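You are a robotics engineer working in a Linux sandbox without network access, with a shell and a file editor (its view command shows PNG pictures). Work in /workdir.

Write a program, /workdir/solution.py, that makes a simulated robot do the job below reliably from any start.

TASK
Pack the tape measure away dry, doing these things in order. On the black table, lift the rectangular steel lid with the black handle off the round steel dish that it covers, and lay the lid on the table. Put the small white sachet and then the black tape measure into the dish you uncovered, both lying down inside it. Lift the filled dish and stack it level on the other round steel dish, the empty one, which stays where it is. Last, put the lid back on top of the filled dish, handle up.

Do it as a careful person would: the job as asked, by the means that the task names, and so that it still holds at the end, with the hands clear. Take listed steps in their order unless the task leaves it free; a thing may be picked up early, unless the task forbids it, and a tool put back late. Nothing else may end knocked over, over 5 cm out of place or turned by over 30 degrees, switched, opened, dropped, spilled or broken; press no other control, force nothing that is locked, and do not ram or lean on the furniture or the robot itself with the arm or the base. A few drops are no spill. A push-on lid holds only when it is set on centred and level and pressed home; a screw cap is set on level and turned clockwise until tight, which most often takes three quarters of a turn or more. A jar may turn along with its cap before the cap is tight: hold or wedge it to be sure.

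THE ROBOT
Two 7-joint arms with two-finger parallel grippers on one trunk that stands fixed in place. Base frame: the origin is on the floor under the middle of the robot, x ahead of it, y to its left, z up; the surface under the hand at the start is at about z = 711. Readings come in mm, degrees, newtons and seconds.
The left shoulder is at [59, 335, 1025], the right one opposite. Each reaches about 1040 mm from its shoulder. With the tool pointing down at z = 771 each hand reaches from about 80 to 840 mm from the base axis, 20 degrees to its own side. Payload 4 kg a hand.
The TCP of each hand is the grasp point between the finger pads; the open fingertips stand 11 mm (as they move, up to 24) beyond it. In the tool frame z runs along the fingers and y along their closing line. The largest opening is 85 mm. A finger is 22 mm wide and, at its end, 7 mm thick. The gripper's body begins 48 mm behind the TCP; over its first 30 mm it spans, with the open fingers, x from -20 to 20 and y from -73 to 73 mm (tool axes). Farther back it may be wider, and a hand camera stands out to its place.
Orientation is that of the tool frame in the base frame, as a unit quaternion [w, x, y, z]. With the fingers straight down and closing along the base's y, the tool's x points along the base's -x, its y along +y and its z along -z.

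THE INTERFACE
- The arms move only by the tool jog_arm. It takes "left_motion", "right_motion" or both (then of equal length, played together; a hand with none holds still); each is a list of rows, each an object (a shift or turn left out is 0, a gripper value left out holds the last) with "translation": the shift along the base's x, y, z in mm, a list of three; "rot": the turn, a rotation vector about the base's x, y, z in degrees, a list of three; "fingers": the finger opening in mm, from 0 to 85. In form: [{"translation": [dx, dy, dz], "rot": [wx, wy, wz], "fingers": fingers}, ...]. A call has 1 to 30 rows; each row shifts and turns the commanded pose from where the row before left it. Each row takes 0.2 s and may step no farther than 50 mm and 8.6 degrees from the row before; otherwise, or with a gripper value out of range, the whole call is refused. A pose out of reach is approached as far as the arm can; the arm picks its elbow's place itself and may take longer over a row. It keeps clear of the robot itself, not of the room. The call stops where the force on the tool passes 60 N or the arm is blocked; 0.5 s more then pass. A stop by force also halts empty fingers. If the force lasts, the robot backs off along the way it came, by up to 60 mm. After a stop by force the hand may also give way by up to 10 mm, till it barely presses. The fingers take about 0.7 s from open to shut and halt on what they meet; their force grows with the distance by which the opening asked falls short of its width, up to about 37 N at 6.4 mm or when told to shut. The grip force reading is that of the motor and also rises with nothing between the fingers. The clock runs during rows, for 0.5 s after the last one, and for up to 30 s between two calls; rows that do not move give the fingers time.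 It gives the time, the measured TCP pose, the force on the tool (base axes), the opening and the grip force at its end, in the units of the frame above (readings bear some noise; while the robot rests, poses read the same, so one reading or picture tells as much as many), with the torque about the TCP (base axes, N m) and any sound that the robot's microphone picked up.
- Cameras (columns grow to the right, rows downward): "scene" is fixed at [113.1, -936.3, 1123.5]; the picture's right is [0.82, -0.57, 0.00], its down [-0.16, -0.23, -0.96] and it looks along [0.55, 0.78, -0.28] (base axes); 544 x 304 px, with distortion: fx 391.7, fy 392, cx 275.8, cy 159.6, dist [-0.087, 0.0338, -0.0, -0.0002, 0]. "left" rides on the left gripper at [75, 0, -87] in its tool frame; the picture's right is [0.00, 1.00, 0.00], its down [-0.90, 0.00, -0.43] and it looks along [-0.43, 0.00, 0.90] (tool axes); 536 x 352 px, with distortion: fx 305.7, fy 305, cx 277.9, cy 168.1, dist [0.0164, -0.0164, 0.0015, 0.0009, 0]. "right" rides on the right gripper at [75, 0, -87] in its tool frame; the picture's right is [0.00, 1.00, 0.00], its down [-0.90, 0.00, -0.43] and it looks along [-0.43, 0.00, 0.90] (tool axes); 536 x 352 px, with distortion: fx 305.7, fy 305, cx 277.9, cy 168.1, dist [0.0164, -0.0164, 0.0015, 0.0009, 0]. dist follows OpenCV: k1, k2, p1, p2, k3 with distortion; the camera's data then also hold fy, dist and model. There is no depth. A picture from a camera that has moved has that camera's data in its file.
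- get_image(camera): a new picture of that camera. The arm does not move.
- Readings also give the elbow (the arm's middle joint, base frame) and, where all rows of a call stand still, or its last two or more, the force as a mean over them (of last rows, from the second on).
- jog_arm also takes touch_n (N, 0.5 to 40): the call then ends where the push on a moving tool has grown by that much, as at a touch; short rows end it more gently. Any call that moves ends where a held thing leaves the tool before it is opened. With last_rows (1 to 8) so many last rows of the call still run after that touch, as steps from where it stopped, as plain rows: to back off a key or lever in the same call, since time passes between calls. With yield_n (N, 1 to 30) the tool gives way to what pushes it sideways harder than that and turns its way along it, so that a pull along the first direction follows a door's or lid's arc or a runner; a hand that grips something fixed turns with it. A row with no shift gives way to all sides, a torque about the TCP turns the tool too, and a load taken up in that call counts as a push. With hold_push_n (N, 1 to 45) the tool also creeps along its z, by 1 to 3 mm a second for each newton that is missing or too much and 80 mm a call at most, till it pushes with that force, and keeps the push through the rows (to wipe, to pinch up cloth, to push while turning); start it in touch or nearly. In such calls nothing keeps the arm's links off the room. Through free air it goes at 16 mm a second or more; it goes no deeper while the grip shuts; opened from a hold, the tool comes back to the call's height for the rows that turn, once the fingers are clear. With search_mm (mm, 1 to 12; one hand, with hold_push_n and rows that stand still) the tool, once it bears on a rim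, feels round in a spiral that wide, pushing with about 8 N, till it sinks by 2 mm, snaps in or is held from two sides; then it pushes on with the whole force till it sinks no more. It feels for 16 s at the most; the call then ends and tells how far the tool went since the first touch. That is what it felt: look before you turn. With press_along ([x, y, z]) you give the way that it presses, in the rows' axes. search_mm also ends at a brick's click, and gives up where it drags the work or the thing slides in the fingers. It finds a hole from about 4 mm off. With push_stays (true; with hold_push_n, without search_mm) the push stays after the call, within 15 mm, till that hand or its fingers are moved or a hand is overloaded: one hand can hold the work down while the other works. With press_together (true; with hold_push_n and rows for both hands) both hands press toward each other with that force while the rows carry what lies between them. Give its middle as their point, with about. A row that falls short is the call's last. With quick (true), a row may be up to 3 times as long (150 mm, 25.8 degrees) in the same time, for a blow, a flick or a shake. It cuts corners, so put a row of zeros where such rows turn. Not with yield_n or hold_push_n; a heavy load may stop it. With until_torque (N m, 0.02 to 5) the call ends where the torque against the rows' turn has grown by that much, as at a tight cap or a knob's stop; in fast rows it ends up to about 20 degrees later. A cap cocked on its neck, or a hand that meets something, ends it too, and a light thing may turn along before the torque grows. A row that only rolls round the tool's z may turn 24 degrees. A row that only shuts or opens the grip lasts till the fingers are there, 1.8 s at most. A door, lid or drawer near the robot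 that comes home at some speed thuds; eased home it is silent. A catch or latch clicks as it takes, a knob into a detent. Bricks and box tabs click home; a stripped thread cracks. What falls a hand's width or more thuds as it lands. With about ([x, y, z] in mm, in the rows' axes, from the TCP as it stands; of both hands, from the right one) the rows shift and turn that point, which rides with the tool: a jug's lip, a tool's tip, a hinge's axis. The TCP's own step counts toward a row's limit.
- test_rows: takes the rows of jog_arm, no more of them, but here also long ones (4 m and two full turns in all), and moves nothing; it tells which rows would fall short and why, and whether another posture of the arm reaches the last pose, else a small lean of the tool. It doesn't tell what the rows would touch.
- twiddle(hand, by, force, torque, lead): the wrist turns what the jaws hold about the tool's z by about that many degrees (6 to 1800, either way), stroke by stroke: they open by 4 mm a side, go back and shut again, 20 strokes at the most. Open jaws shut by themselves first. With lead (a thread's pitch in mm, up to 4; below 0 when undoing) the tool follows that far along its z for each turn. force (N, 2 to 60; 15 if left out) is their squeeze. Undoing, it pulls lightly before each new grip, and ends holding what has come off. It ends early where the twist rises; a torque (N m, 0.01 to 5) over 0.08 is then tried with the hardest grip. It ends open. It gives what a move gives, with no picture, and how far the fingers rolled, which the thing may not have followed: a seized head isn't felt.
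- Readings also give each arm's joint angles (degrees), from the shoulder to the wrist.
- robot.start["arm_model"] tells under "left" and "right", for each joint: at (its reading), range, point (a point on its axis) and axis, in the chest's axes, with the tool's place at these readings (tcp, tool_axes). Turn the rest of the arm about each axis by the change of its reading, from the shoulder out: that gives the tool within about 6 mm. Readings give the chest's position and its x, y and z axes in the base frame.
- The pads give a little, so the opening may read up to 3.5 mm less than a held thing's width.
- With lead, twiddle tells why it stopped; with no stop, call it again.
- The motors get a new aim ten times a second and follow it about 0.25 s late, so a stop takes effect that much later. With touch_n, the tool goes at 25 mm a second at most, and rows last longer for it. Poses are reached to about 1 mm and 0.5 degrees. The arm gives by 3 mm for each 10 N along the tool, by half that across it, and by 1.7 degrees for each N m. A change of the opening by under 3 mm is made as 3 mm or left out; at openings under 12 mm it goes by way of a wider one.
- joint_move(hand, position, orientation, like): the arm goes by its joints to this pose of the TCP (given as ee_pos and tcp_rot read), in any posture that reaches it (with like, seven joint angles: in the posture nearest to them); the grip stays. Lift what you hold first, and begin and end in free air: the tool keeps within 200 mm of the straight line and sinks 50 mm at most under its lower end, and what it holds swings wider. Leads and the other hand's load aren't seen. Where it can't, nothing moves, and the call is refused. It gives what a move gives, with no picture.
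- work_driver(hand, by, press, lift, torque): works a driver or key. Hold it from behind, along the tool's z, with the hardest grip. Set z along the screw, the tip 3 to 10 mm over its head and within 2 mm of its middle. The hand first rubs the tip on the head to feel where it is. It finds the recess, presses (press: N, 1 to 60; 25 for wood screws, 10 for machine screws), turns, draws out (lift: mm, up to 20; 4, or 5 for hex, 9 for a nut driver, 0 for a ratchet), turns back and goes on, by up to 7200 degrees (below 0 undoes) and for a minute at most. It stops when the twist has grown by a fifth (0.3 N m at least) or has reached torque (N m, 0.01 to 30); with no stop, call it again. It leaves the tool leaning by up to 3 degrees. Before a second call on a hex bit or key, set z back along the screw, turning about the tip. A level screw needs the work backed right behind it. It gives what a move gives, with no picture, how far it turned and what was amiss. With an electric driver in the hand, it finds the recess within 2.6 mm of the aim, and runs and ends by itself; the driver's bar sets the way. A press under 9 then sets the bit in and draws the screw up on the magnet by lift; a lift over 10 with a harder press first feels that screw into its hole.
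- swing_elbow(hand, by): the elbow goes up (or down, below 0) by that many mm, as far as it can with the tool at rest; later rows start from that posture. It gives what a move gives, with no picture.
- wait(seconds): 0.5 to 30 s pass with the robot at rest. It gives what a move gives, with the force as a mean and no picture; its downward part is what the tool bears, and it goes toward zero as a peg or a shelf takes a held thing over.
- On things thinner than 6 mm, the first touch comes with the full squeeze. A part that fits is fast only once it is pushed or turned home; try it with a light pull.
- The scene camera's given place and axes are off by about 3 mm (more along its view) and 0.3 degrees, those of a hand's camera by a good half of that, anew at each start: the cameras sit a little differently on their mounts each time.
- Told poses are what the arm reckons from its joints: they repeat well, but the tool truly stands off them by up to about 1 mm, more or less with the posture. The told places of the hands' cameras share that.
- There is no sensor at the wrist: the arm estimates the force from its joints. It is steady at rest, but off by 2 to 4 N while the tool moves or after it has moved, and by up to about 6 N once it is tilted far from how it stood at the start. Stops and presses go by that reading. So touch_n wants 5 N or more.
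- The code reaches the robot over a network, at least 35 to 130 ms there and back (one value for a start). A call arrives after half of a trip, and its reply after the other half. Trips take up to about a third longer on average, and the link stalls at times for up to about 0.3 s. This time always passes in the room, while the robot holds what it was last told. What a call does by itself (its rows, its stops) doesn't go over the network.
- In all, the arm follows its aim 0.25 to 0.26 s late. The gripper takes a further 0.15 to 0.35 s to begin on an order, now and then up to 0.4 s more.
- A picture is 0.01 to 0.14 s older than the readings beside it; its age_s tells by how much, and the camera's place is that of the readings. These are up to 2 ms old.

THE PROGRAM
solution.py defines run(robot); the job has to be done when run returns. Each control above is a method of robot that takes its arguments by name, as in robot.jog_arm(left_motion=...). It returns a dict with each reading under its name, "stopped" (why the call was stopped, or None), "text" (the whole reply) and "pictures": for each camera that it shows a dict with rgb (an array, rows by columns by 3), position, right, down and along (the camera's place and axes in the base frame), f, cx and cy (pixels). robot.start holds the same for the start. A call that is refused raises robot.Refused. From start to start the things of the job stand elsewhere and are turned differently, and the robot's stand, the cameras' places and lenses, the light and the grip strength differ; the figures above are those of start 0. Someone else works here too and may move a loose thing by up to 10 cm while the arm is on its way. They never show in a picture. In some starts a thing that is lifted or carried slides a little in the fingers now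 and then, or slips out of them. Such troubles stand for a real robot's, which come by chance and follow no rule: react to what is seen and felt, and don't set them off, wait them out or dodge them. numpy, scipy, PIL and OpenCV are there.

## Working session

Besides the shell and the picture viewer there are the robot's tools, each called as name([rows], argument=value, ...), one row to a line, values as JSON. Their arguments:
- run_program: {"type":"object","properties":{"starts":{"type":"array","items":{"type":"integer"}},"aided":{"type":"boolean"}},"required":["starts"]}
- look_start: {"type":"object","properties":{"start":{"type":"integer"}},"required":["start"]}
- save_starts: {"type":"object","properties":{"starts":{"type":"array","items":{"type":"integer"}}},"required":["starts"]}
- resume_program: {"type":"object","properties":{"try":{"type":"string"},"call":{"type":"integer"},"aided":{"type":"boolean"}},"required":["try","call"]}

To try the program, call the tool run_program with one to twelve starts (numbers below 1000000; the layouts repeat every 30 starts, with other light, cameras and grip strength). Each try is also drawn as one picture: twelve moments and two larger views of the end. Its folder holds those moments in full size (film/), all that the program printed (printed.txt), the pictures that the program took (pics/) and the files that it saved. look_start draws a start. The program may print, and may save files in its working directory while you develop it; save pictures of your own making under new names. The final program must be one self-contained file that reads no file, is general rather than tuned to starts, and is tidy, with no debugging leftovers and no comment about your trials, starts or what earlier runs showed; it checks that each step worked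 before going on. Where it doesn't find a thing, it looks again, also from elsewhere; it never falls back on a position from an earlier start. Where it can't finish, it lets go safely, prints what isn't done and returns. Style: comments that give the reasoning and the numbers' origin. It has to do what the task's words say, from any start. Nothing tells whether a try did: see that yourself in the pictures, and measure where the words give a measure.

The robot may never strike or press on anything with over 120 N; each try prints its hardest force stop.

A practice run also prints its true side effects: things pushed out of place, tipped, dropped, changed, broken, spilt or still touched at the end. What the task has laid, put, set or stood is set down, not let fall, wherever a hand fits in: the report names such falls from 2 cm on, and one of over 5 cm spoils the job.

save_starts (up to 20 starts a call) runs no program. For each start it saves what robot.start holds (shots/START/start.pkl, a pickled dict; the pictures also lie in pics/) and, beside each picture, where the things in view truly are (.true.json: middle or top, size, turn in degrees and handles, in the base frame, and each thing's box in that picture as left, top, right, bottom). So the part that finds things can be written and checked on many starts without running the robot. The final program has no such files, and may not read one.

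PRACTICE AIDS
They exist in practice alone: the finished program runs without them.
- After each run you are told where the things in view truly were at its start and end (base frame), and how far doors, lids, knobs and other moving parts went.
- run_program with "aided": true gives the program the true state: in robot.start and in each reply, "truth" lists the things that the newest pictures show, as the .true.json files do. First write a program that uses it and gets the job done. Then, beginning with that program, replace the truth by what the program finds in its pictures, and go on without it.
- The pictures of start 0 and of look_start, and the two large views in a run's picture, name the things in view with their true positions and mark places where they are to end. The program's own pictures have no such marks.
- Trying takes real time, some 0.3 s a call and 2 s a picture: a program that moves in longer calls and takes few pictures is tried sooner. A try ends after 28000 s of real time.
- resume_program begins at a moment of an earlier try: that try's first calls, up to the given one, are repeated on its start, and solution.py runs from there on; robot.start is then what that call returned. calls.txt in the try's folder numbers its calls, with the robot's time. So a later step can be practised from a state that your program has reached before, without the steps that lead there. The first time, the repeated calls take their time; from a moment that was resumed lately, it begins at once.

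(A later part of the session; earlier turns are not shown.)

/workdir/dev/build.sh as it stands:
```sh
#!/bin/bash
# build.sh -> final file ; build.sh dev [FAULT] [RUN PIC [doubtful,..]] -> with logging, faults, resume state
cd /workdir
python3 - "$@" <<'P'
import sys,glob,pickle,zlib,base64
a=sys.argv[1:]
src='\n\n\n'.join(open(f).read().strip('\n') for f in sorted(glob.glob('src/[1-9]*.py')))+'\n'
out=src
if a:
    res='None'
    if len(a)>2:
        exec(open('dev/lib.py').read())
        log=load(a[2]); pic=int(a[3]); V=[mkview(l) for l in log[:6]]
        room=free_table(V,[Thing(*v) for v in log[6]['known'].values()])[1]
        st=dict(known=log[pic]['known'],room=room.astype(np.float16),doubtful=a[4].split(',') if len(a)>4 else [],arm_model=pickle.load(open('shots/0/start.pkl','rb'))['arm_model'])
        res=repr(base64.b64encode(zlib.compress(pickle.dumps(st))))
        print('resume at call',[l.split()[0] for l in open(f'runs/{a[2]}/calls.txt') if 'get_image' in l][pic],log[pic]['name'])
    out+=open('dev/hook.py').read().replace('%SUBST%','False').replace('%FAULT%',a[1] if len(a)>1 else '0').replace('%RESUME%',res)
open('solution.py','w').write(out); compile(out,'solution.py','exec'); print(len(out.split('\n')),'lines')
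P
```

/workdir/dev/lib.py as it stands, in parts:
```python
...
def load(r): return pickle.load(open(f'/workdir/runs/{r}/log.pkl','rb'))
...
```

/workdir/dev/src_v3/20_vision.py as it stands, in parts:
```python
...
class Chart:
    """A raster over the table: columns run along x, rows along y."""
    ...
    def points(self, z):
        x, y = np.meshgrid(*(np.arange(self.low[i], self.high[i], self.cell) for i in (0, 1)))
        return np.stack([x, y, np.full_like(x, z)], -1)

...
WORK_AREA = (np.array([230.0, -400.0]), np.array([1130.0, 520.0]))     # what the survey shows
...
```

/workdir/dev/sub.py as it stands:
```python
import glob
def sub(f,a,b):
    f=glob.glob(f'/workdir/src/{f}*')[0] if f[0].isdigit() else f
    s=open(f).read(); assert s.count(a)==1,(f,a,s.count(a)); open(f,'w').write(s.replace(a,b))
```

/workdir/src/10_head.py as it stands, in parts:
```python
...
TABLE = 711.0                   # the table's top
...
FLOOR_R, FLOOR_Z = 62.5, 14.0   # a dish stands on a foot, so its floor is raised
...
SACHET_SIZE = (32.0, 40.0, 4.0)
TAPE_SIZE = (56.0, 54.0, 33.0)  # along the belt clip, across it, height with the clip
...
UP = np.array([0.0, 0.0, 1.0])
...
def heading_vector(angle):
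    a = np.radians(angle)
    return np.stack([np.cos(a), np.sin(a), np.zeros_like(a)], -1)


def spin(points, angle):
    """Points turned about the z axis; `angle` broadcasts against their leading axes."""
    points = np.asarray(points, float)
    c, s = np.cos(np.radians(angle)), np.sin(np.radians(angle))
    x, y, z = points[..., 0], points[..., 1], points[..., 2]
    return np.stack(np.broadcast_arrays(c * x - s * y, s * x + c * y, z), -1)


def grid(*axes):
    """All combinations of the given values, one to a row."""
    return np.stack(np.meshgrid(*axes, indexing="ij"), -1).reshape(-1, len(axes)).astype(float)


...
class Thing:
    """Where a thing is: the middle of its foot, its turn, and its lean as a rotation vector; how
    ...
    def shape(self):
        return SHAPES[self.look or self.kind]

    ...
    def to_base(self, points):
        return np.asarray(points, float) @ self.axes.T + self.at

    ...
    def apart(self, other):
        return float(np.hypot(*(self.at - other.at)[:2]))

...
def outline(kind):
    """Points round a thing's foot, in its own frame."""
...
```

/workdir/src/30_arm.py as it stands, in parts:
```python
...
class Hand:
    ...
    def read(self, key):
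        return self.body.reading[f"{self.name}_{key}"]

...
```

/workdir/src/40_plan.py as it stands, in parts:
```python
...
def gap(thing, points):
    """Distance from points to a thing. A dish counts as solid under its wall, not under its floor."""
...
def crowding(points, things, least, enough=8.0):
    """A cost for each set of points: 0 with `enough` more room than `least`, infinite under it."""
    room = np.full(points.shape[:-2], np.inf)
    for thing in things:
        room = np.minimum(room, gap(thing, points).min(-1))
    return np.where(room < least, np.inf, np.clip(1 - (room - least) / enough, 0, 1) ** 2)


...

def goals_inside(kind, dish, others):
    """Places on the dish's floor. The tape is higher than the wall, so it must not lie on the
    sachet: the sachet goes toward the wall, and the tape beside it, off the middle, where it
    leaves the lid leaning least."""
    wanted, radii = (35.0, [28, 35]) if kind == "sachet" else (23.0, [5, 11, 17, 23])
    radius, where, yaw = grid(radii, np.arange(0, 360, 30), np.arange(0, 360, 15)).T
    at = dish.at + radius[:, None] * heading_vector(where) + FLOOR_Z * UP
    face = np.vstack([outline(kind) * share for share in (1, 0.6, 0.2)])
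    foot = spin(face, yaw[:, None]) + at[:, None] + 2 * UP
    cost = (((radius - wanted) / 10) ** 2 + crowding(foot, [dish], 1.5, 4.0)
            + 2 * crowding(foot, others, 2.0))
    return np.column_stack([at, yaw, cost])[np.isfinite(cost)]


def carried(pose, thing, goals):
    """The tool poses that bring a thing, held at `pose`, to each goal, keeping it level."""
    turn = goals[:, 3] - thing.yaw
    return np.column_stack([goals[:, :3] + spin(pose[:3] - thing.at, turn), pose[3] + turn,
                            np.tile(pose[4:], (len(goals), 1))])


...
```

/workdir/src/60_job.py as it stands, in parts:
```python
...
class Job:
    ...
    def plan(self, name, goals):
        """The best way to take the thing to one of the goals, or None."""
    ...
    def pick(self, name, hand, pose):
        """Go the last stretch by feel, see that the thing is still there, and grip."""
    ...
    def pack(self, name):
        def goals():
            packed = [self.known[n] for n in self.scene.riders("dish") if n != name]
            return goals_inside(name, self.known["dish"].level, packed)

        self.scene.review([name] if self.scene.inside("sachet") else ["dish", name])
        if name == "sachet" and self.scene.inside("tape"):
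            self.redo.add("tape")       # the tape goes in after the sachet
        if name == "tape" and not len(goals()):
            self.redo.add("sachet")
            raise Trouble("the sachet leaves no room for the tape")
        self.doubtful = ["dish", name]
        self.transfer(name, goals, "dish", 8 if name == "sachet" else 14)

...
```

```bash
cd /workdir && cat > dev/plantest.py <<'P'
exec(open('/workdir/dev/lib.py').read())
np.set_printoptions(suppress=True,precision=0,linewidth=200)
from multiprocessing import Pool
class Rb: pass
def one(s):
    rb=Rb(); rb.start=pickle.load(open(f'shots/{s}/start.pkl','rb')); job=Job(rb); K=job.known
    th=json.load(open(f'shots/{s}/pics/000_left.true.json'))['things']
    g=lambda n,k:[Thing(k,np.array([*t['centre'][:2],TABLE]),t['yaw'],score=1) for t in th if t['name']==n]
    lid=g('parts bath lid','lid')[0]; K['dish'],K['spare']=sorted(g('steel parts dish','dish'),key=lambda d:d.apart(lid)); K['sachet']=g('desiccant sachet','sachet')[0]; K['tape']=g('tape measure','tape')[0]
    ch=Chart(*WORK_AREA,2.0); job.scene.table=(ch,np.full(ch.points(0).shape[:2],100,np.float32))
    out=[]; t0=time.time()
    for n in ('sachet','tape'):
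        G=goals_inside(n,K['dish'],[K['sachet']] if n=='tape' else []); p=job.plan(n,G)
        if p is None: out.append(f'{n} NONE {len(G)}'); break
        K[n]=Thing(n,p.goal[:3],p.goal[3],score=1)
        dense=lambda t,S:t.to_base(grid(np.linspace(-.5,.5,30),np.linspace(-.5,.5,30),[0.5])*S)
        x=np.linalg.norm((dense(K[n],SACHET_SIZE)-K['dish'].at)[:,:2],axis=1).min() if n=='sachet' else gap(K[n],dense(K['sachet'],SACHET_SIZE)).min()
        out.append(f"{n} {p.hand.name[0]} c{p.cost:.1f} {p.pick[3:]}>{p.place[3]:.0f} r{K[n].apart(K['dish']):.0f} gap{x:.0f}")
    return f"{s} "+' | '.join(out)+' %.1fs'%(time.time()-t0)
with Pool(2) as P: print('\n'.join(P.map(one,range(30))))
P
cat > /tmp/e5.py <<'P'
exec(open('dev/sub.py').read())
s=open('src/40_plan.py').read()
a=s.index('def goals_inside('); b=s.index('def carried(')
s=s[:a]+'''def goals_inside(kind, dish, others):
    """Places on the dish's floor. The tape is higher than the wall, so it must not lie on the
    sachet. It goes 23 mm off the middle, where it leaves the lid leaning least, and then reaches
    5 mm beyond the middle; the sachet keeps clear of that."""
    size, radii = (SACHET_SIZE, [28, 32, 36]) if kind == "sachet" else (TAPE_SIZE, [5, 11, 17, 23])
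    radius, where, yaw = grid(radii, np.arange(0, 360, 30), np.arange(0, 360, 15)).T
    at = dish.at + radius[:, None] * heading_vector(where) + FLOOR_Z * UP
    face = grid(np.linspace(-0.5, 0.5, 13), np.linspace(-0.5, 0.5, 13), [0]) * size
    foot = spin(np.vstack([face, outline(kind)]), yaw[:, None]) + at[:, None] + 2 * UP
    if kind == "sachet":
        middle = np.linalg.norm((foot - dish.at)[..., :2], axis=-1).min(1)
        cost = np.where(middle < 9, np.inf, ((20 - middle) / 6) ** 2)
    else:
        cost = ((23 - radius) / 10) ** 2
    cost += crowding(foot, [dish], 1.5, 4.0) + 3 * crowding(foot, others, 2.0)
    return np.column_stack([at, yaw, cost])[np.isfinite(cost)]


'''+s[b:]
open('src/40_plan.py','w').write(s)
sub('60','''        self.doubtful = ["dish", name]
''','''        self.doubtful = ["dish", name] + ["sachet"] * (name == "tape")
''')
P
OMP_NUM_THREADS=1 python3 dev/plantest.py > dev/o1.txt 2>&1; python3 /tmp/e5.py; OMP_NUM_THREADS=1 python3 dev/plantest.py > dev/o2.txt 2>&1; echo old gaps; grep -o 'gap[-0-9]* [0-9.]*s' dev/o1.txt | cut -d' ' -f1 | tr '\n' ' '; echo; cat dev/o2.txt | sed -E 's/\[ +/[/g; s/ +/ /g; s/\. / /g'
```

```text
old gaps
gap11 gap7 gap11 gap11 gap15 gap11 gap15 gap7 gap11 gap4 gap11 gap15 gap15 gap11 gap1 gap15 gap5 gap4 gap4 gap15 gap11 gap15 gap15 gap11 gap11 gap11 gap11 gap4 gap11 gap11 
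0 sachet r c1.9 [19 24 0.]>0 r36 gap16 | tape l c0.4 [-48 -0 0.]>-0 r23 gap12 0.5s
1 sachet l c1.2 [-13 18 0.]>30 r36 gap20 | tape l c0.7 [27 -0 0.]>30 r17 gap8 0.4s
2 sachet r c1.1 [-11 18 0.]>-30 r36 gap20 | tape l c0.2 [-48 -0 0.]>-30 r23 gap16 0.5s
3 sachet l c4.2 [-43 51 0.]>-113 r36 gap16 | tape l c0.4 [-83 -0 0.]>-120 r23 gap12 0.5s
4 sachet r c2.3 [39 42 0.]>90 r36 gap20 | tape l c0.4 [-136 -0 0.]>-90 r23 gap16 0.4s
5 sachet r c1.7 [44 30 0.]>90 r36 gap20 | tape r c0.8 [-3 -0 0.]>90 r23 gap16 0.7s
6 sachet l c2.3 [-50 39 0.]>-90 r36 gap20 | tape l c0.9 [28 -0 0.]>-90 r23 gap16 0.5s
7 sachet r c1.2 [-15 21 0.]>0 r36 gap20 | tape l c3.3 [-73 35 9.]>-5 r17 gap8 0.3s
8 sachet l c3.2 [-34 42 0.]>-90 r36 gap16 | tape l c0.7 [9 -0 0.]>90 r23 gap12 0.4s
9 sachet l c0.9 [-25 0 0.]>-30 r32 gap16 | tape l c0.4 [4 -0 0.]>-30 r23 gap12 0.6s
10 sachet l c1.4 [-111 21 0.]>-60 r36 gap20 | tape l c1.4 [-26 30 0.]>-60 r23 gap16 0.4s
11 sachet r c1.4 [-40 18 0.]>0 r36 gap20 | tape l c0.8 [2 20 0.]>0 r23 gap16 0.3s
12 sachet r c3.7 [20 45 0.]>-30 r36 gap20 | tape l c0.4 [-65 -0 0.]>-30 r23 gap16 0.3s
13 sachet r c1.5 [113 18 0.]>30 r36 gap20 | tape l c3.5 [-75 30 8.]>-57 r23 gap15 0.5s
14 sachet l c4.6 [-41 54 0.]>-120 r36 gap19 | tape r c0.4 [107 -0 0.]>60 r23 gap11 0.5s
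15 sachet l c1.1 [29 21 0.]>30 r36 gap20 | tape l c0.8 [-73 -0 0.]>30 r23 gap16 0.4s
16 sachet r c1.2 [-24 21 0.]>0 r36 gap20 | tape l c1.5 [10 25 0.]>-0 r17 gap8 0.5s
17 sachet l c0.9 [-85 15 0.]>-90 r36 gap20 | tape l c0.5 [-30 -0 0.]>-90 r23 gap16 0.5s
18 sachet l c0.9 [-2 0 0.]>0 r32 gap16 | tape l c0.4 [34 -0 0.]>-0 r23 gap12 0.6s
19 sachet l c2.3 [-54 36 0.]>-90 r36 gap20 | tape r c0.9 [-31 -0 0.]>90 r23 gap16 0.6s
20 sachet l c2.1 [-9 27 0.]>30 r36 gap16 | tape l c0.8 [-66 -0 0.]>30 r23 gap12 0.5s
21 sachet r c1.5 [19 24 0.]>0 r36 gap20 | tape l c1.0 [-131 -0 0.]>0 r23 gap16 0.4s
22 sachet l c3.4 [-19 45 0.]>-90 r36 gap20 | tape l c1.0 [19 -0 0.]>-90 r23 gap16 0.4s
23 sachet l c1.1 [-60 15 0.]>-90 r36 gap20 | tape l c0.2 [-103 -0 0.]>-90 r23 gap16 0.5s
24 sachet r c1.2 [-15 21 0.]>0 r36 gap20 | tape l c1.4 [11 35 0.]>-0 r23 gap16 0.5s
25 sachet l c0.9 [-90 15 0.]>-90 r36 gap20 | tape l c0.2 [-103 -0 0.]>-90 r23 gap16 0.5s
26 sachet l c2.2 [-37 36 0.]>-90 r36 gap20 | tape l c0.7 [-1 -0 0.]>-90 r23 gap16 0.5s
27 sachet l c1.2 [-31 0 0.]>-30 r32 gap16 | tape r c0.8 [70 -0 0.]>-30 r23 gap12 0.7s
28 sachet l c3.8 [6 48 0.]>60 r36 gap16 | tape l c1.0 [-67 -0 0.]>60 r23 gap12 0.5s
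29 sachet r c1.1 [39 15 0.]>30 r36 gap20 | tape l c0.1 [31 -0 0.]>30 r23 gap16 0.5s
```

```bash
cd /workdir && dev/build.sh dev 0
```

```text
1798 lines
```

run_program(starts=[165,167,168,169,170,172,173,174,176,179], aided=true)

```text
start 165: the program ran to its end; ended at 257 s after 177 calls; force stops 0; side effects: none; picture: runs/024_start165/film.png
truly, at the start (base frame, mm): parts bath lid middle [536.0, 64.0, 772.0], turned 90.0 degrees; black card table top [616.0, -66.0, 711.0], turned 90.0 degrees; desiccant sachet middle [805.0, 100.0, 713.0], turned 29.0 degrees; steel parts dish middle [536.0, 64.0, 732.0], turned 90.0 degrees; tape measure middle [472.0, -114.0, 728.0], turned -163.0 degrees; steel parts dish middle [848.0, 220.0, 732.0], turned 4.0 degrees; test supply middle [513.0, 540.0, 763.0], turned 90.0 degrees; tape hook middle [451.0, -95.0, 725.0], slid to -0.0 (shut 0.0, open 210.0); yellow square head middle [338.0, -190.0, 721.0], slid to 0.0 (shut -20.0, open 301.0); mobile phone middle [632.0, -121.0, 716.0], turned 57.0 degrees; test supply power key middle [595.0, 576.0, 738.0], slid to -0.0 (shut 0.0, open 2.0); short bush bracket middle [327.0, -419.0, 780.0], turned to 0.0 degrees (shut 0.0, open 45.0); red test probe middle [750.0, 497.0, 722.0], turned -90.0 degrees; sway bar middle [769.0, -490.0, 757.0], turned 99.0 degrees; combination square middle [331.0, -40.0, 717.0], turned 76.0 degrees; loom connector middle [828.0, -320.0, 802.0], turned to -1.1 degrees (shut -15.0, open 60.0)
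truly, at the end (base frame, mm): parts bath lid middle [848.0, 219.0, 791.0], turned 120.0 degrees; black card table top [616.0, -66.0, 711.0], turned 90.0 degrees; steel parts dish middle [848.0, 220.0, 746.0], turned 120.0 degrees; steel parts dish middle [848.0, 220.0, 732.0], turned 4.0 degrees; short bush bracket middle [327.0, -419.0, 780.0], turned to 0.0 degrees (shut 0.0, open 45.0); blue bleed nipple cap middle [577.0, -470.0, 788.0], turned 99.0 degrees; test supply middle [513.0, 540.0, 763.0], turned 90.0 degrees; test supply plug middle [367.0, 670.0, 811.0], turned 90.0 degrees; far sway bar arm middle [234.0, -543.0, 753.0], turned to -0.0 degrees (shut 0.0, open 25.0); yellow square head middle [338.0, -190.0, 721.0], slid to 0.0 (shut -20.0, open 301.0); test supply power key middle [595.0, 576.0, 738.0], slid to -0.0 (shut 0.0, open 2.0); sway bar middle [769.0, -490.0, 757.0], turned 99.0 degrees
truly, parts that move: tape hook slides from 0 (shut) to 210 (open) mm: -0 at the start, -0 to -0 on the way, -0 at the end; yellow square head slides from -20 (shut) to 301 (open) mm: 0 at the start, 0 to 0 on the way, 0 at the end; test supply power key slides from 0 (shut) to 2 (open) mm: -0 at the start, -0 to -0 on the way, -0 at the end; short bush bracket turns from 0 (shut) to 45 (open) degrees: 0 at the start, 0 to 0 on the way, 0 at the end; loom connector turns from -15 (shut) to 60 (open) degrees: -1.1 at the start, -1.1 to -1.1 on the way, -1.1 at the end; far sway bar arm turns from 0 (shut) to 25 (open) degrees: -0 at the start, -0 to -0 on the way, -0 at the end; square lock nut turns from 0 (shut) to 180 (open) degrees: 180 at the start, 180 to 180 on the way, 180 at the end; tape lock slide slides from 0 (shut) to 6 (open) mm: 0 at the start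, 0 to 0 on the way, -0 at the end
The tape measure is packed away.
bad 0 notfound 2 slid 0 pics 44

start 167: the program ran to its end; ended at 275 s after 190 calls; force stops 0; side effects: none; picture: runs/024_start167/film.png
truly, at the start (base frame, mm): parts bath lid middle [586.0, 63.0, 772.0], turned 90.0 degrees; black card table top [666.0, -66.0, 711.0], turned 90.0 degrees; desiccant sachet middle [745.0, 176.0, 713.0], turned -85.0 degrees; steel parts dish middle [586.0, 63.0, 732.0], turned 90.0 degrees; tape measure middle [493.0, -115.0, 728.0], turned -120.0 degrees; steel parts dish middle [923.0, 234.0, 732.0], turned -39.0 degrees; test supply middle [563.0, 540.0, 763.0], turned 90.0 degrees; tape hook middle [465.0, -116.0, 725.0], slid to -0.0 (shut 0.0, open 210.0); tape lock slide middle [471.0, -98.0, 725.0], slid to 0.0 (shut 0.0, open 6.0); yellow square head middle [388.0, -190.0, 721.0], slid to 0.0 (shut -20.0, open 301.0); square lock nut middle [379.0, -179.0, 724.0], turned to 180.0 degrees (shut 0.0, open 180.0); short bush bracket middle [377.0, -419.0, 780.0], turned to 0.0 degrees (shut 0.0, open 45.0); test supply power key middle [645.0, 576.0, 738.0], slid to -0.0 (shut 0.0, open 2.0); mobile phone middle [681.0, -121.0, 716.0], turned 57.0 degrees; combination square middle [381.0, -40.0, 717.0], turned 76.0 degrees; red test probe middle [800.0, 497.0, 722.0], turned -90.0 degrees
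truly, at the end (base frame, mm): parts bath lid middle [923.0, 234.0, 791.0], turned 149.0 degrees; black card table top [666.0, -66.0, 711.0], turned 90.0 degrees; steel parts dish middle [923.0, 234.0, 746.0], turned 90.0 degrees; steel parts dish middle [923.0, 234.0, 732.0], turned -39.0 degrees; short bush bracket middle [377.0, -419.0, 780.0], turned to 0.0 degrees (shut 0.0, open 45.0); blue bleed nipple cap middle [627.0, -470.0, 788.0], turned 99.0 degrees; test supply middle [563.0, 540.0, 763.0], turned 90.0 degrees; far sway bar arm middle [284.0, -544.0, 753.0], turned to -0.0 degrees (shut 0.0, open 25.0); test supply plug middle [417.0, 670.0, 811.0], turned 90.0 degrees; yellow square head middle [388.0, -190.0, 721.0], slid to 0.0 (shut -20.0, open 301.0); test supply power key middle [645.0, 576.0, 738.0], slid to -0.0 (shut 0.0, open 2.0); sway bar middle [818.0, -490.0, 757.0], turned 99.0 degrees
truly, parts that move: tape hook slides from 0 (shut) to 210 (open) mm: -0 at the start, -0 to -0 on the way, -0 at the end; tape lock slide slides from 0 (shut) to 6 (open) mm: 0 at the start, 0 to 0 on the way, 0 at the end; yellow square head slides from -20 (shut) to 301 (open) mm: 0 at the start, 0 to 0 on the way, 0 at the end; square lock nut turns from 0 (shut) to 180 (open) degrees: 180 at the start, 180 to 180 on the way, 180 at the end; short bush bracket turns from 0 (shut) to 45 (open) degrees: 0 at the start, 0 to 0 on the way, 0 at the end; test supply power key slides from 0 (shut) to 2 (open) mm: -0 at the start, -0 to -0 on the way, -0 at the end; far sway bar arm turns from 0 (shut) to 25 (open) degrees: -0 at the start, -0 to -0 on the way, -0 at the end; loom connector turns from -15 (shut) to 60 (open) degrees: -1.1 at the start, -1.1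 to -1.1 on the way, -1.1 at the end
The tape measure is packed away.
bad 0 notfound 4 slid 0 pics 49

start 168: the program ran to its end; ended at 274 s after 200 calls; force stops 0; side effects: none; picture: runs/024_start168/film.png
truly, at the start (base frame, mm): parts bath lid middle [536.0, 63.0, 772.0], turned 90.0 degrees; black card table top [616.0, -66.0, 711.0], turned 90.0 degrees; desiccant sachet middle [712.0, 191.0, 713.0], turned 178.0 degrees; steel parts dish middle [536.0, 63.0, 732.0], turned 90.0 degrees; tape measure middle [465.0, -132.0, 728.0], turned 124.0 degrees; steel parts dish middle [859.0, 173.0, 732.0], turned -163.0 degrees; tape lock slide middle [490.0, -119.0, 725.0], slid to 0.0 (shut 0.0, open 6.0); tape hook middle [477.0, -106.0, 725.0], slid to -0.0 (shut 0.0, open 210.0); mobile phone middle [631.0, -121.0, 716.0], turned 57.0 degrees; yellow square head middle [338.0, -190.0, 721.0], slid to -0.0 (shut -20.0, open 301.0); combination square middle [331.0, -40.0, 717.0], turned 76.0 degrees; short bush bracket middle [327.0, -419.0, 780.0], turned to 0.0 degrees (shut 0.0, open 45.0); sway bar middle [768.0, -490.0, 757.0], turned 99.0 degrees; test supply middle [513.0, 540.0, 763.0], turned 90.0 degrees; loom connector middle [828.0, -320.0, 802.0], turned to -1.1 degrees (shut -15.0, open 60.0)
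truly, at the end (base frame, mm): parts bath lid middle [860.0, 172.0, 790.0], turned -110.0 degrees; black card table top [616.0, -66.0, 711.0], turned 90.0 degrees; steel parts dish middle [859.0, 173.0, 746.0], turned 84.0 degrees; steel parts dish middle [859.0, 173.0, 732.0], turned -164.0 degrees; short bush bracket middle [327.0, -419.0, 780.0], turned to 0.0 degrees (shut 0.0, open 45.0); blue bleed nipple cap middle [577.0, -470.0, 788.0], turned 99.0 degrees; test supply middle [513.0, 540.0, 763.0], turned 90.0 degrees; test supply plug middle [367.0, 670.0, 811.0], turned 90.0 degrees; far sway bar arm middle [234.0, -544.0, 753.0], turned to -0.0 degrees (shut 0.0, open 25.0); yellow square head middle [338.0, -190.0, 721.0], slid to -0.0 (shut -20.0, open 301.0); test supply power key middle [595.0, 576.0, 738.0], slid to -0.0 (shut 0.0, open 2.0); sway bar middle [768.0, -490.0, 757.0], turned 99.0 degrees
truly, parts that move: tape lock slide slides from 0 (shut) to 6 (open) mm: 0 at the start, 0 to 0 on the way, 0 at the end; tape hook slides from 0 (shut) to 210 (open) mm: -0 at the start, -0 to -0 on the way, -0 at the end; yellow square head slides from -20 (shut) to 301 (open) mm: -0 at the start, -0 to -0 on the way, -0 at the end; short bush bracket turns from 0 (shut) to 45 (open) degrees: 0 at the start, 0 to 0 on the way, 0 at the end; loom connector turns from -15 (shut) to 60 (open) degrees: -1.1 at the start, -1.1 to -1.1 on the way, -1.1 at the end; far sway bar arm turns from 0 (shut) to 25 (open) degrees: -0 at the start, -0 to -0 on the way, -0 at the end; square lock nut turns from 0 (shut) to 180 (open) degrees: 180 at the start, 180 to 180 on the way, 180 at the end; test supply power key slides from 0 (shut) to 2 (open) mm: -0 at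 the start, -0 to -0 on the way, -0 at the end
Trouble: the dish slid in the fingers.
The tape measure is packed away.
bad 1 notfound 1 slid 1 pics 50

start 169: the program ran to its end; ended at 288 s after 200 calls; force stops 0; side effects: none; picture: runs/024_start169/film.png
truly, at the start (base frame, mm): parts bath lid middle [586.0, 113.0, 772.0], turned 90.0 degrees; black card table top [666.0, -16.0, 711.0], turned 90.0 degrees; desiccant sachet middle [878.0, 82.0, 713.0], turned 126.0 degrees; steel parts dish middle [586.0, 113.0, 732.0], turned 90.0 degrees; tape measure middle [529.0, -56.0, 728.0], turned -121.0 degrees; steel parts dish middle [624.0, 313.0, 732.0], turned -83.0 degrees; tape hook middle [501.0, -56.0, 725.0], slid to -0.0 (shut 0.0, open 210.0); tape lock slide middle [507.0, -39.0, 725.0], slid to 0.0 (shut 0.0, open 6.0); yellow square head middle [388.0, -140.0, 721.0], slid to 0.0 (shut -20.0, open 301.0); mobile phone middle [681.0, -71.0, 716.0], turned 57.0 degrees; test supply middle [563.0, 590.0, 763.0], turned 90.0 degrees; combination square middle [381.0, 10.0, 717.0], turned 76.0 degrees; short bush bracket middle [377.0, -369.0, 780.0], turned to 0.0 degrees (shut 0.0, open 45.0); sway bar middle [818.0, -440.0, 757.0], turned 99.0 degrees; red test probe middle [800.0, 547.0, 722.0], turned -90.0 degrees; test supply cord middle [447.0, 693.0, 731.0]
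truly, at the end (base frame, mm): parts bath lid middle [625.0, 313.0, 790.0], turned 90.0 degrees; black card table top [666.0, -16.0, 711.0], turned 90.0 degrees; steel parts dish middle [624.0, 313.0, 746.0], turned 114.0 degrees; tape measure middle [633.0, 297.0, 756.0], turned -155.0 degrees; steel parts dish middle [624.0, 313.0, 732.0], turned -82.0 degrees; short bush bracket middle [377.0, -369.0, 780.0], turned to 0.0 degrees (shut 0.0, open 45.0); blue bleed nipple cap middle [627.0, -420.0, 788.0], turned 99.0 degrees; far sway bar arm middle [284.0, -494.0, 753.0], turned to -0.0 degrees (shut 0.0, open 25.0); test supply middle [563.0, 590.0, 763.0], turned 90.0 degrees; yellow square head middle [388.0, -140.0, 721.0], slid to 0.0 (shut -20.0, open 301.0); sway bar middle [818.0, -440.0, 757.0], turned 99.0 degrees
truly, parts that move: tape hook slides from 0 (shut) to 210 (open) mm: -0 at the start, -0 to -0 on the way, -0 at the end; tape lock slide slides from 0 (shut) to 6 (open) mm: 0 at the start, 0 to 0 on the way, 0 at the end; yellow square head slides from -20 (shut) to 301 (open) mm: 0 at the start, 0 to 0 on the way, 0 at the end; short bush bracket turns from 0 (shut) to 45 (open) degrees: 0 at the start, 0 to 0 on the way, 0 at the end; far sway bar arm turns from 0 (shut) to 25 (open) degrees: -0 at the start, -0 to -0 on the way, -0 at the end; square lock nut turns from 0 (shut) to 180 (open) degrees: 180 at the start, 180 to 180 on the way, 180 at the end; phone power key slides from 0 (shut) to 1 (open) mm: -0 at the start, -0 to -0 on the way, -0 at the end; phone volume key slides from 0 (shut) to 1 (open) mm: -0 at the start, -0 to -0 on the way, -0 at the end
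Trouble: the right arm did not swing round: it found no way there; nothing moved.
The tape measure is packed away.
bad 0 notfound 2 slid 0 pics 45

start 170: the program ran to its end; ended at 262 s after 173 calls; force stops 0; side effects: none; picture: runs/024_start170/film.png
truly, at the start (base frame, mm): parts bath lid middle [536.0, 64.0, 772.0], turned 90.0 degrees; black card table top [616.0, -66.0, 711.0], turned 90.0 degrees; desiccant sachet middle [891.0, 162.0, 713.0], turned 81.0 degrees; steel parts dish middle [536.0, 64.0, 732.0], turned 90.0 degrees; tape measure middle [465.0, -168.0, 728.0], turned -156.0 degrees; steel parts dish middle [603.0, 291.0, 732.0], turned 175.0 degrees; tape lock slide middle [457.0, -141.0, 725.0], slid to 0.0 (shut 0.0, open 6.0); tape hook middle [442.0, -152.0, 725.0], slid to -0.0 (shut 0.0, open 210.0); mobile phone middle [632.0, -121.0, 716.0], turned 57.0 degrees; yellow square head middle [338.0, -190.0, 721.0], slid to -0.0 (shut -20.0, open 301.0); combination square middle [331.0, -40.0, 717.0], turned 76.0 degrees; test supply middle [513.0, 540.0, 763.0], turned 90.0 degrees; sway bar middle [769.0, -490.0, 757.0], turned 99.0 degrees; loom connector middle [828.0, -320.0, 802.0], turned to -1.1 degrees (shut -15.0, open 60.0); short bush bracket middle [327.0, -419.0, 780.0], turned to 0.0 degrees (shut 0.0, open 45.0)
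truly, at the end (base frame, mm): parts bath lid middle [602.0, 292.0, 790.0], turned 120.0 degrees; black card table top [616.0, -66.0, 711.0], turned 90.0 degrees; steel parts dish middle [602.0, 294.0, 746.0], turned 94.0 degrees; steel parts dish middle [602.0, 293.0, 732.0], turned 173.0 degrees; short bush bracket middle [327.0, -419.0, 780.0], turned to 0.0 degrees (shut 0.0, open 45.0); blue bleed nipple cap middle [577.0, -470.0, 788.0], turned 99.0 degrees; test supply middle [513.0, 540.0, 763.0], turned 90.0 degrees; far sway bar arm middle [234.0, -543.0, 753.0], turned to -0.0 degrees (shut 0.0, open 25.0); yellow square head middle [338.0, -190.0, 721.0], slid to -0.0 (shut -20.0, open 301.0); sway bar middle [769.0, -490.0, 757.0], turned 99.0 degrees; red test probe middle [750.0, 497.0, 722.0], turned -90.0 degrees
truly, parts that move: tape lock slide slides from 0 (shut) to 6 (open) mm: 0 at the start, 0 to 0 on the way, 0 at the end; tape hook slides from 0 (shut) to 210 (open) mm: -0 at the start, -0 to -0 on the way, -0 at the end; yellow square head slides from -20 (shut) to 301 (open) mm: -0 at the start, -0 to -0 on the way, -0 at the end; loom connector turns from -15 (shut) to 60 (open) degrees: -1.1 at the start, -1.1 to -1.1 on the way, -1.1 at the end; short bush bracket turns from 0 (shut) to 45 (open) degrees: 0 at the start, 0 to 0 on the way, 0 at the end; far sway bar arm turns from 0 (shut) to 25 (open) degrees: -0 at the start, -0 to -0 on the way, -0 at the end; square lock nut turns from 0 (shut) to 180 (open) degrees: 180 at the start, 180 to 180 on the way, 180 at the end; phone power key slides from 0 (shut) to 1 (open) mm: -0 at the start, -0 to -0 on the way, -0 at the end
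The tape measure is packed away.
bad 0 notfound 2 slid 0 pics 43

start 172: the program ran to its end; ended at 334 s after 258 calls; force stops 0; side effects: none; picture: runs/024_start172/film.png
truly, at the start (base frame, mm): parts bath lid middle [636.0, 64.0, 772.0], turned 90.0 degrees; black card table top [716.0, -66.0, 711.0], turned 90.0 degrees; desiccant sachet middle [988.0, 133.0, 713.0], turned -19.0 degrees; steel parts dish middle [636.0, 64.0, 732.0], turned 90.0 degrees; tape measure middle [586.0, -143.0, 728.0], turned 109.0 degrees; steel parts dish middle [876.0, 285.0, 732.0], turned -66.0 degrees; square lock nut middle [429.0, -178.0, 724.0], turned to 180.0 degrees (shut 0.0, open 180.0); yellow square head middle [438.0, -190.0, 721.0], slid to -0.0 (shut -20.0, open 301.0); tape lock slide middle [613.0, -137.0, 725.0], slid to 0.0 (shut 0.0, open 6.0); tape hook middle [604.0, -121.0, 725.0], slid to -0.0 (shut 0.0, open 210.0); short bush bracket middle [427.0, -419.0, 780.0], turned to 0.0 degrees (shut 0.0, open 45.0); combination square middle [431.0, -40.0, 717.0], turned 76.0 degrees; mobile phone middle [732.0, -121.0, 716.0], turned 57.0 degrees; test supply middle [613.0, 540.0, 763.0], turned 90.0 degrees; sway bar middle [869.0, -490.0, 757.0], turned 99.0 degrees
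truly, at the end (base frame, mm): parts bath lid middle [878.0, 290.0, 791.0], turned 139.0 degrees; black card table top [716.0, -66.0, 711.0], turned 90.0 degrees; desiccant sachet middle [877.0, 321.0, 741.0], turned -88.0 degrees; steel parts dish middle [876.0, 286.0, 746.0], turned 93.0 degrees; steel parts dish middle [876.0, 285.0, 732.0], turned -66.0 degrees; short bush bracket middle [427.0, -419.0, 780.0], turned to 0.0 degrees (shut 0.0, open 45.0); far sway bar arm middle [334.0, -543.0, 753.0], turned to -0.0 degrees (shut 0.0, open 25.0); test supply plug middle [467.0, 670.0, 811.0], turned 90.0 degrees; test supply middle [613.0, 540.0, 763.0], turned 90.0 degrees; blue bleed nipple cap middle [677.0, -470.0, 788.0], turned 99.0 degrees; yellow square head middle [438.0, -190.0, 721.0], slid to -0.0 (shut -20.0, open 301.0); test supply cord middle [497.0, 643.0, 731.0]; test supply power key middle [695.0, 576.0, 738.0], slid to -0.0 (shut 0.0, open 2.0)
truly, parts that move: square lock nut turns from 0 (shut) to 180 (open) degrees: 180 at the start, 180 to 180 on the way, 180 at the end; yellow square head slides from -20 (shut) to 301 (open) mm: -0 at the start, -0 to -0 on the way, -0 at the end; tape lock slide slides from 0 (shut) to 6 (open) mm: 0 at the start, 0 to 0 on the way, 0 at the end; tape hook slides from 0 (shut) to 210 (open) mm: -0 at the start, -0 to -0 on the way, -0 at the end; short bush bracket turns from 0 (shut) to 45 (open) degrees: 0 at the start, 0 to 0 on the way, 0 at the end; far sway bar arm turns from 0 (shut) to 25 (open) degrees: -0 at the start, -0 to -0 on the way, -0 at the end; test supply power key slides from 0 (shut) to 2 (open) mm: -0 at the start, -0 to -0 on the way, -0 at the end; loom connector turns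 from -15 (shut) to 60 (open) degrees: -1.1 at the start, -1.1 to -1.1 on the way, -1.1 at the end
Trouble: the sachet slipped out of the fingers.
Trouble: the sachet is no longer under the hand.
The tape measure is packed away.
bad 1 notfound 2 slid 0 pics 60

start 173: the program ran to its end; ended at 266 s after 175 calls; force stops 0; side effects: none; picture: runs/024_start173/film.png
truly, at the start (base frame, mm): parts bath lid middle [536.0, 64.0, 772.0], turned 90.0 degrees; black card table top [616.0, -66.0, 711.0], turned 90.0 degrees; desiccant sachet middle [787.0, 91.0, 713.0], turned 120.0 degrees; steel parts dish middle [536.0, 64.0, 732.0], turned 90.0 degrees; tape measure middle [439.0, -88.0, 728.0], turned 167.0 degrees; steel parts dish middle [660.0, 310.0, 732.0], turned 0.0 degrees; tape lock slide middle [449.0, -62.0, 725.0], slid to 0.0 (shut 0.0, open 6.0); tape hook middle [430.0, -61.0, 725.0], slid to -0.0 (shut 0.0, open 210.0); mobile phone middle [632.0, -121.0, 716.0], turned 57.0 degrees; yellow square head middle [338.0, -190.0, 721.0], slid to 0.0 (shut -20.0, open 301.0); combination square middle [331.0, -40.0, 717.0], turned 76.0 degrees; sway bar middle [769.0, -490.0, 757.0], turned 99.0 degrees; short bush bracket middle [327.0, -419.0, 780.0], turned to 0.0 degrees (shut 0.0, open 45.0); loom connector middle [828.0, -320.0, 802.0], turned to -1.1 degrees (shut -15.0, open 60.0); test supply middle [513.0, 540.0, 763.0], turned 90.0 degrees; loom tail middle [873.0, -372.0, 800.0], turned to 0.0 degrees (shut -50.0, open 50.0)
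truly, at the end (base frame, mm): parts bath lid middle [661.0, 310.0, 790.0], turned 1.0 degrees; black card table top [616.0, -66.0, 711.0], turned 90.0 degrees; steel parts dish middle [660.0, 312.0, 746.0], turned 90.0 degrees; tape measure middle [679.0, 321.0, 756.0], turned -59.0 degrees; steel parts dish middle [660.0, 311.0, 732.0], turned 0.0 degrees; short bush bracket middle [327.0, -419.0, 780.0], turned to 0.0 degrees (shut 0.0, open 45.0); blue bleed nipple cap middle [577.0, -470.0, 788.0], turned 99.0 degrees; test supply middle [513.0, 540.0, 763.0], turned 90.0 degrees; test supply plug middle [367.0, 670.0, 811.0], turned 90.0 degrees; far sway bar arm middle [234.0, -543.0, 753.0], turned to -0.0 degrees (shut 0.0, open 25.0); yellow square head middle [338.0, -190.0, 721.0], slid to 0.0 (shut -20.0, open 301.0); test supply power key middle [595.0, 576.0, 738.0], slid to -0.0 (shut 0.0, open 2.0); test supply cord middle [397.0, 643.0, 731.0]; sway bar middle [769.0, -490.0, 757.0], turned 99.0 degrees; red test probe middle [750.0, 497.0, 722.0], turned -90.0 degrees
truly, parts that move: tape lock slide slides from 0 (shut) to 6 (open) mm: 0 at the start, 0 to 0 on the way, 0 at the end; tape hook slides from 0 (shut) to 210 (open) mm: -0 at the start, -0 to -0 on the way, -0 at the end; yellow square head slides from -20 (shut) to 301 (open) mm: 0 at the start, 0 to 0 on the way, 0 at the end; short bush bracket turns from 0 (shut) to 45 (open) degrees: 0 at the start, 0 to 0 on the way, 0 at the end; loom connector turns from -15 (shut) to 60 (open) degrees: -1.1 at the start, -1.1 to -1.1 on the way, -1.1 at the end; loom tail turns from -50 (shut) to 50 (open) degrees: 0 at the start, 0 to 0 on the way, 0 at the end; far sway bar arm turns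 from 0 (shut) to 25 (open) degrees: -0 at the start, -0 to -0 on the way, -0 at the end; square lock nut turns from 0 (shut) to 180 (open) degrees: 180 at the start, 180 to 180 on the way, 180 at the end
The tape measure is packed away.
bad 0 notfound 2 slid 0 pics 45

start 174: the program ran to its end; ended at 391 s after 270 calls; force stops 0; side effects: none; picture: runs/024_start174/film.png
truly, at the start (base frame, mm): parts bath lid middle [814.0, 36.0, 772.0], turned -90.0 degrees; black card table top [734.0, 166.0, 711.0], turned -90.0 degrees; desiccant sachet middle [561.0, 60.0, 713.0], turned -15.0 degrees; steel parts dish middle [814.0, 36.0, 732.0], turned -90.0 degrees; tape measure middle [910.0, 176.0, 728.0], turned -79.0 degrees; steel parts dish middle [448.0, -119.0, 732.0], turned 66.0 degrees; loom connector middle [522.0, 420.0, 802.0], turned to -1.1 degrees (shut -15.0, open 60.0); loom tail middle [477.0, 473.0, 800.0], turned to 0.0 degrees (shut -50.0, open 50.0); caliper slider middle [447.0, 247.0, 719.0], slid to 55.0 (shut 0.0, open 150.0); phone power key middle [674.0, 224.0, 717.0], slid to -0.0 (shut 0.0, open 1.0); phone volume key middle [701.0, 266.0, 717.0], slid to -0.0 (shut 0.0, open 1.0); dial caliper middle [429.0, 255.0, 714.0], turned -170.0 degrees; mobile phone middle [719.0, 221.0, 716.0], turned -123.0 degrees; sway bar middle [582.0, 590.0, 757.0], turned -81.0 degrees; long bush bracket middle [368.0, 415.0, 768.0], turned to -0.0 degrees (shut 0.0, open 60.0); red test probe middle [600.0, -397.0, 722.0], turned 90.0 degrees
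truly, at the end (base frame, mm): parts bath lid middle [449.0, -118.0, 791.0], turned -90.0 degrees; black card table top [734.0, 166.0, 711.0], turned -90.0 degrees; desiccant sachet middle [425.0, -143.0, 741.0], turned -41.0 degrees; steel parts dish middle [449.0, -119.0, 746.0], turned -53.0 degrees; tape measure middle [476.0, -119.0, 756.0], turned -28.0 degrees; steel parts dish middle [449.0, -119.0, 732.0], turned 65.0 degrees; loom tail middle [477.0, 473.0, 800.0], turned to 0.0 degrees (shut -50.0, open 50.0); loom connector middle [522.0, 420.0, 802.0], turned to -1.1 degrees (shut -15.0, open 60.0); long bush bracket middle [368.0, 415.0, 768.0], turned to -0.0 degrees (shut 0.0, open 60.0); caliper slider middle [447.0, 247.0, 719.0], slid to 55.0 (shut 0.0, open 150.0); dial caliper middle [429.0, 255.0, 714.0], turned -170.0 degrees; sway bar middle [582.0, 590.0, 757.0], turned -81.0 degrees; red test probe middle [600.0, -397.0, 722.0], turned 90.0 degrees; tape hook middle [477.0, -147.0, 753.0], slid to -0.0 (shut 0.0, open 210.0); tape lock slide middle [460.0, -142.0, 753.0], slid to 0.0 (shut 0.0, open 6.0); two-core probe lead middle [668.0, -558.0, 714.0]
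truly, parts that move: loom connector turns from -15 (shut) to 60 (open) degrees: -1.1 at the start, -1.1 to -1.1 on the way, -1.1 at the end; loom tail turns from -50 (shut) to 50 (open) degrees: 0 at the start, 0 to 0 on the way, 0 at the end; caliper slider slides from 0 (shut) to 150 (open) mm: 55 at the start, 55 to 55 on the way, 55 at the end; phone power key slides from 0 (shut) to 1 (open) mm: -0 at the start, -0 to -0 on the way, -0 at the end; phone volume key slides from 0 (shut) to 1 (open) mm: -0 at the start, -0 to -0 on the way, -0 at the end; long bush bracket turns from 0 (shut) to 60 (open) degrees: -0 at the start, -0 to -0 on the way, -0 at the end; caliper lock screw turns from 0 (shut) to 120 (open) degrees: 0 at the start, 0 to 0 on the way, 0 at the end; caliper thumb wheel turns from -20 (shut) to 1600 (open) degrees: 573 at the start, 573 to 573 on the way, 573 at the end
Trouble: the dish slid in the fingers.
Trouble: the right hand did not arrive: out of reach.
Trouble: the lid is no longer under the hand.
The tape measure is packed away.
bad 2 notfound 1 slid 1 pics 62

start 176: the program ran to its end; ended at 273 s after 189 calls; force stops 0; side effects: none; picture: runs/024_start176/film.png
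truly, at the start (base frame, mm): parts bath lid middle [586.0, 64.0, 772.0], turned 90.0 degrees; black card table top [666.0, -66.0, 711.0], turned 90.0 degrees; desiccant sachet middle [884.0, 16.0, 713.0], turned 143.0 degrees; steel parts dish middle [586.0, 64.0, 732.0], turned 90.0 degrees; tape measure middle [505.0, -145.0, 728.0], turned 89.0 degrees; steel parts dish middle [937.0, 216.0, 732.0], turned 131.0 degrees; square lock nut middle [379.0, -178.0, 724.0], turned to 180.0 degrees (shut 0.0, open 180.0); yellow square head middle [388.0, -190.0, 721.0], slid to -0.0 (shut -20.0, open 301.0); tape hook middle [529.0, -131.0, 725.0], slid to -0.0 (shut 0.0, open 210.0); tape lock slide middle [533.0, -149.0, 725.0], slid to 0.0 (shut 0.0, open 6.0); combination square middle [381.0, -40.0, 717.0], turned 76.0 degrees; test supply middle [563.0, 540.0, 763.0], turned 90.0 degrees; short bush bracket middle [377.0, -419.0, 780.0], turned to 0.0 degrees (shut 0.0, open 45.0); mobile phone middle [682.0, -121.0, 716.0], turned 57.0 degrees; test supply power key middle [645.0, 576.0, 738.0], slid to -0.0 (shut 0.0, open 2.0)
truly, at the end (base frame, mm): parts bath lid middle [940.0, 218.0, 790.0], turned 149.0 degrees; black card table top [666.0, -66.0, 711.0], turned 90.0 degrees; steel parts dish middle [937.0, 217.0, 746.0], turned 63.0 degrees; steel parts dish middle [937.0, 216.0, 732.0], turned 131.0 degrees; short bush bracket middle [377.0, -419.0, 780.0], turned to 0.0 degrees (shut 0.0, open 45.0); blue bleed nipple cap middle [627.0, -470.0, 788.0], turned 99.0 degrees; test supply middle [563.0, 540.0, 763.0], turned 90.0 degrees; far sway bar arm middle [284.0, -543.0, 753.0], turned to -0.0 degrees (shut 0.0, open 25.0); test supply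 plug middle [417.0, 670.0, 811.0], turned 90.0 degrees; yellow square head middle [388.0, -190.0, 721.0], slid to -0.0 (shut -20.0, open 301.0); test supply cord middle [447.0, 643.0, 731.0]; test supply power key middle [645.0, 576.0, 738.0], slid to -0.0 (shut 0.0, open 2.0); sway bar middle [819.0, -490.0, 757.0], turned 99.0 degrees
truly, parts that move: square lock nut turns from 0 (shut) to 180 (open) degrees: 180 at the start, 180 to 180 on the way, 180 at the end; yellow square head slides from -20 (shut) to 301 (open) mm: -0 at the start, -0 to -0 on the way, -0 at the end; tape hook slides from 0 (shut) to 210 (open) mm: -0 at the start, -0 to -0 on the way, -0 at the end; tape lock slide slides from 0 (shut) to 6 (open) mm: 0 at the start, 0 to 0 on the way, 0 at the end; short bush bracket turns from 0 (shut) to 45 (open) degrees: 0 at the start, 0 to 0 on the way, 0 at the end; test supply power key slides from 0 (shut) to 2 (open) mm: -0 at the start, -0 to -0 on the way, -0 at the end; far sway bar arm turns from 0 (shut) to 25 (open) degrees: -0 at the start, -0 to -0 on the way, -0 at the end; loom connector turns from -15 (shut) to 60 (open) degrees: -1.1 at the start, -1.1 to -1.1 on the way, -1.1 at the end
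The tape measure is packed away.
bad 0 notfound 2 slid 0 pics 47

start 179: the program ran to its end; ended at 262 s after 181 calls; force stops 0; side effects: none; picture: runs/024_start179/film.png
truly, at the start (base frame, mm): parts bath lid middle [536.0, 114.0, 772.0], turned 90.0 degrees; black card table top [616.0, -16.0, 711.0], turned 90.0 degrees; desiccant sachet middle [769.0, 5.0, 713.0], turned -141.0 degrees; steel parts dish middle [536.0, 114.0, 732.0], turned 90.0 degrees; tape measure middle [472.0, -90.0, 728.0], turned -59.0 degrees; steel parts dish middle [740.0, 206.0, 732.0], turned -104.0 degrees; tape hook middle [459.0, -115.0, 725.0], slid to -0.0 (shut 0.0, open 210.0); tape lock slide middle [446.0, -101.0, 725.0], slid to 0.0 (shut 0.0, open 6.0); mobile phone middle [632.0, -71.0, 716.0], turned 57.0 degrees; yellow square head middle [338.0, -140.0, 721.0], slid to 0.0 (shut -20.0, open 301.0); sway bar middle [769.0, -440.0, 757.0], turned 99.0 degrees; short bush bracket middle [327.0, -369.0, 780.0], turned to 0.0 degrees (shut 0.0, open 45.0); combination square middle [331.0, 10.0, 717.0], turned 76.0 degrees; loom connector middle [828.0, -270.0, 802.0], turned to -1.1 degrees (shut -15.0, open 60.0); test supply middle [513.0, 590.0, 763.0], turned 90.0 degrees
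truly, at the end (base frame, mm): parts bath lid middle [740.0, 206.0, 790.0], turned 170.0 degrees; black card table top [616.0, -16.0, 711.0], turned 90.0 degrees; steel parts dish middle [740.0, 206.0, 746.0], turned 91.0 degrees; steel parts dish middle [740.0, 206.0, 732.0], turned -104.0 degrees; short bush bracket middle [327.0, -369.0, 780.0], turned to 0.0 degrees (shut 0.0, open 45.0); blue bleed nipple cap middle [577.0, -420.0, 788.0], turned 99.0 degrees; test supply middle [513.0, 590.0, 763.0], turned 90.0 degrees; far sway bar arm middle [234.0, -493.0, 753.0], turned to -0.0 degrees (shut 0.0, open 25.0); test supply plug middle [367.0, 720.0, 811.0], turned 90.0 degrees; sway bar middle [769.0, -440.0, 757.0], turned 99.0 degrees; yellow square head middle [338.0, -140.0, 721.0], slid to 0.0 (shut -20.0, open 301.0)
truly, parts that move: tape hook slides from 0 (shut) to 210 (open) mm: -0 at the start, -0 to -0 on the way, -0 at the end; tape lock slide slides from 0 (shut) to 6 (open) mm: 0 at the start, 0 to 0 on the way, 0 at the end; yellow square head slides from -20 (shut) to 301 (open) mm: 0 at the start, 0 to 0 on the way, 0 at the end; short bush bracket turns from 0 (shut) to 45 (open) degrees: 0 at the start, 0 to 0 on the way, 0 at the end; loom connector turns from -15 (shut) to 60 (open) degrees: -1.1 at the start, -1.1 to -1.1 on the way, -1.1 at the end; far sway bar arm turns from 0 (shut) to 25 (open) degrees: -0 at the start, -0 to -0 on the way, -0 at the end; square lock nut turns from 0 (shut) to 180 (open) degrees: 180 at the start, 180 to 180 on the way, 180 at the end; caliper lock screw turns from 0 (shut) to 120 (open) degrees: 0 at the start, 0 to 0 on the way, 0 at the end
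The tape measure is packed away.
bad 0 notfound 1 slid 0 pics 43
```

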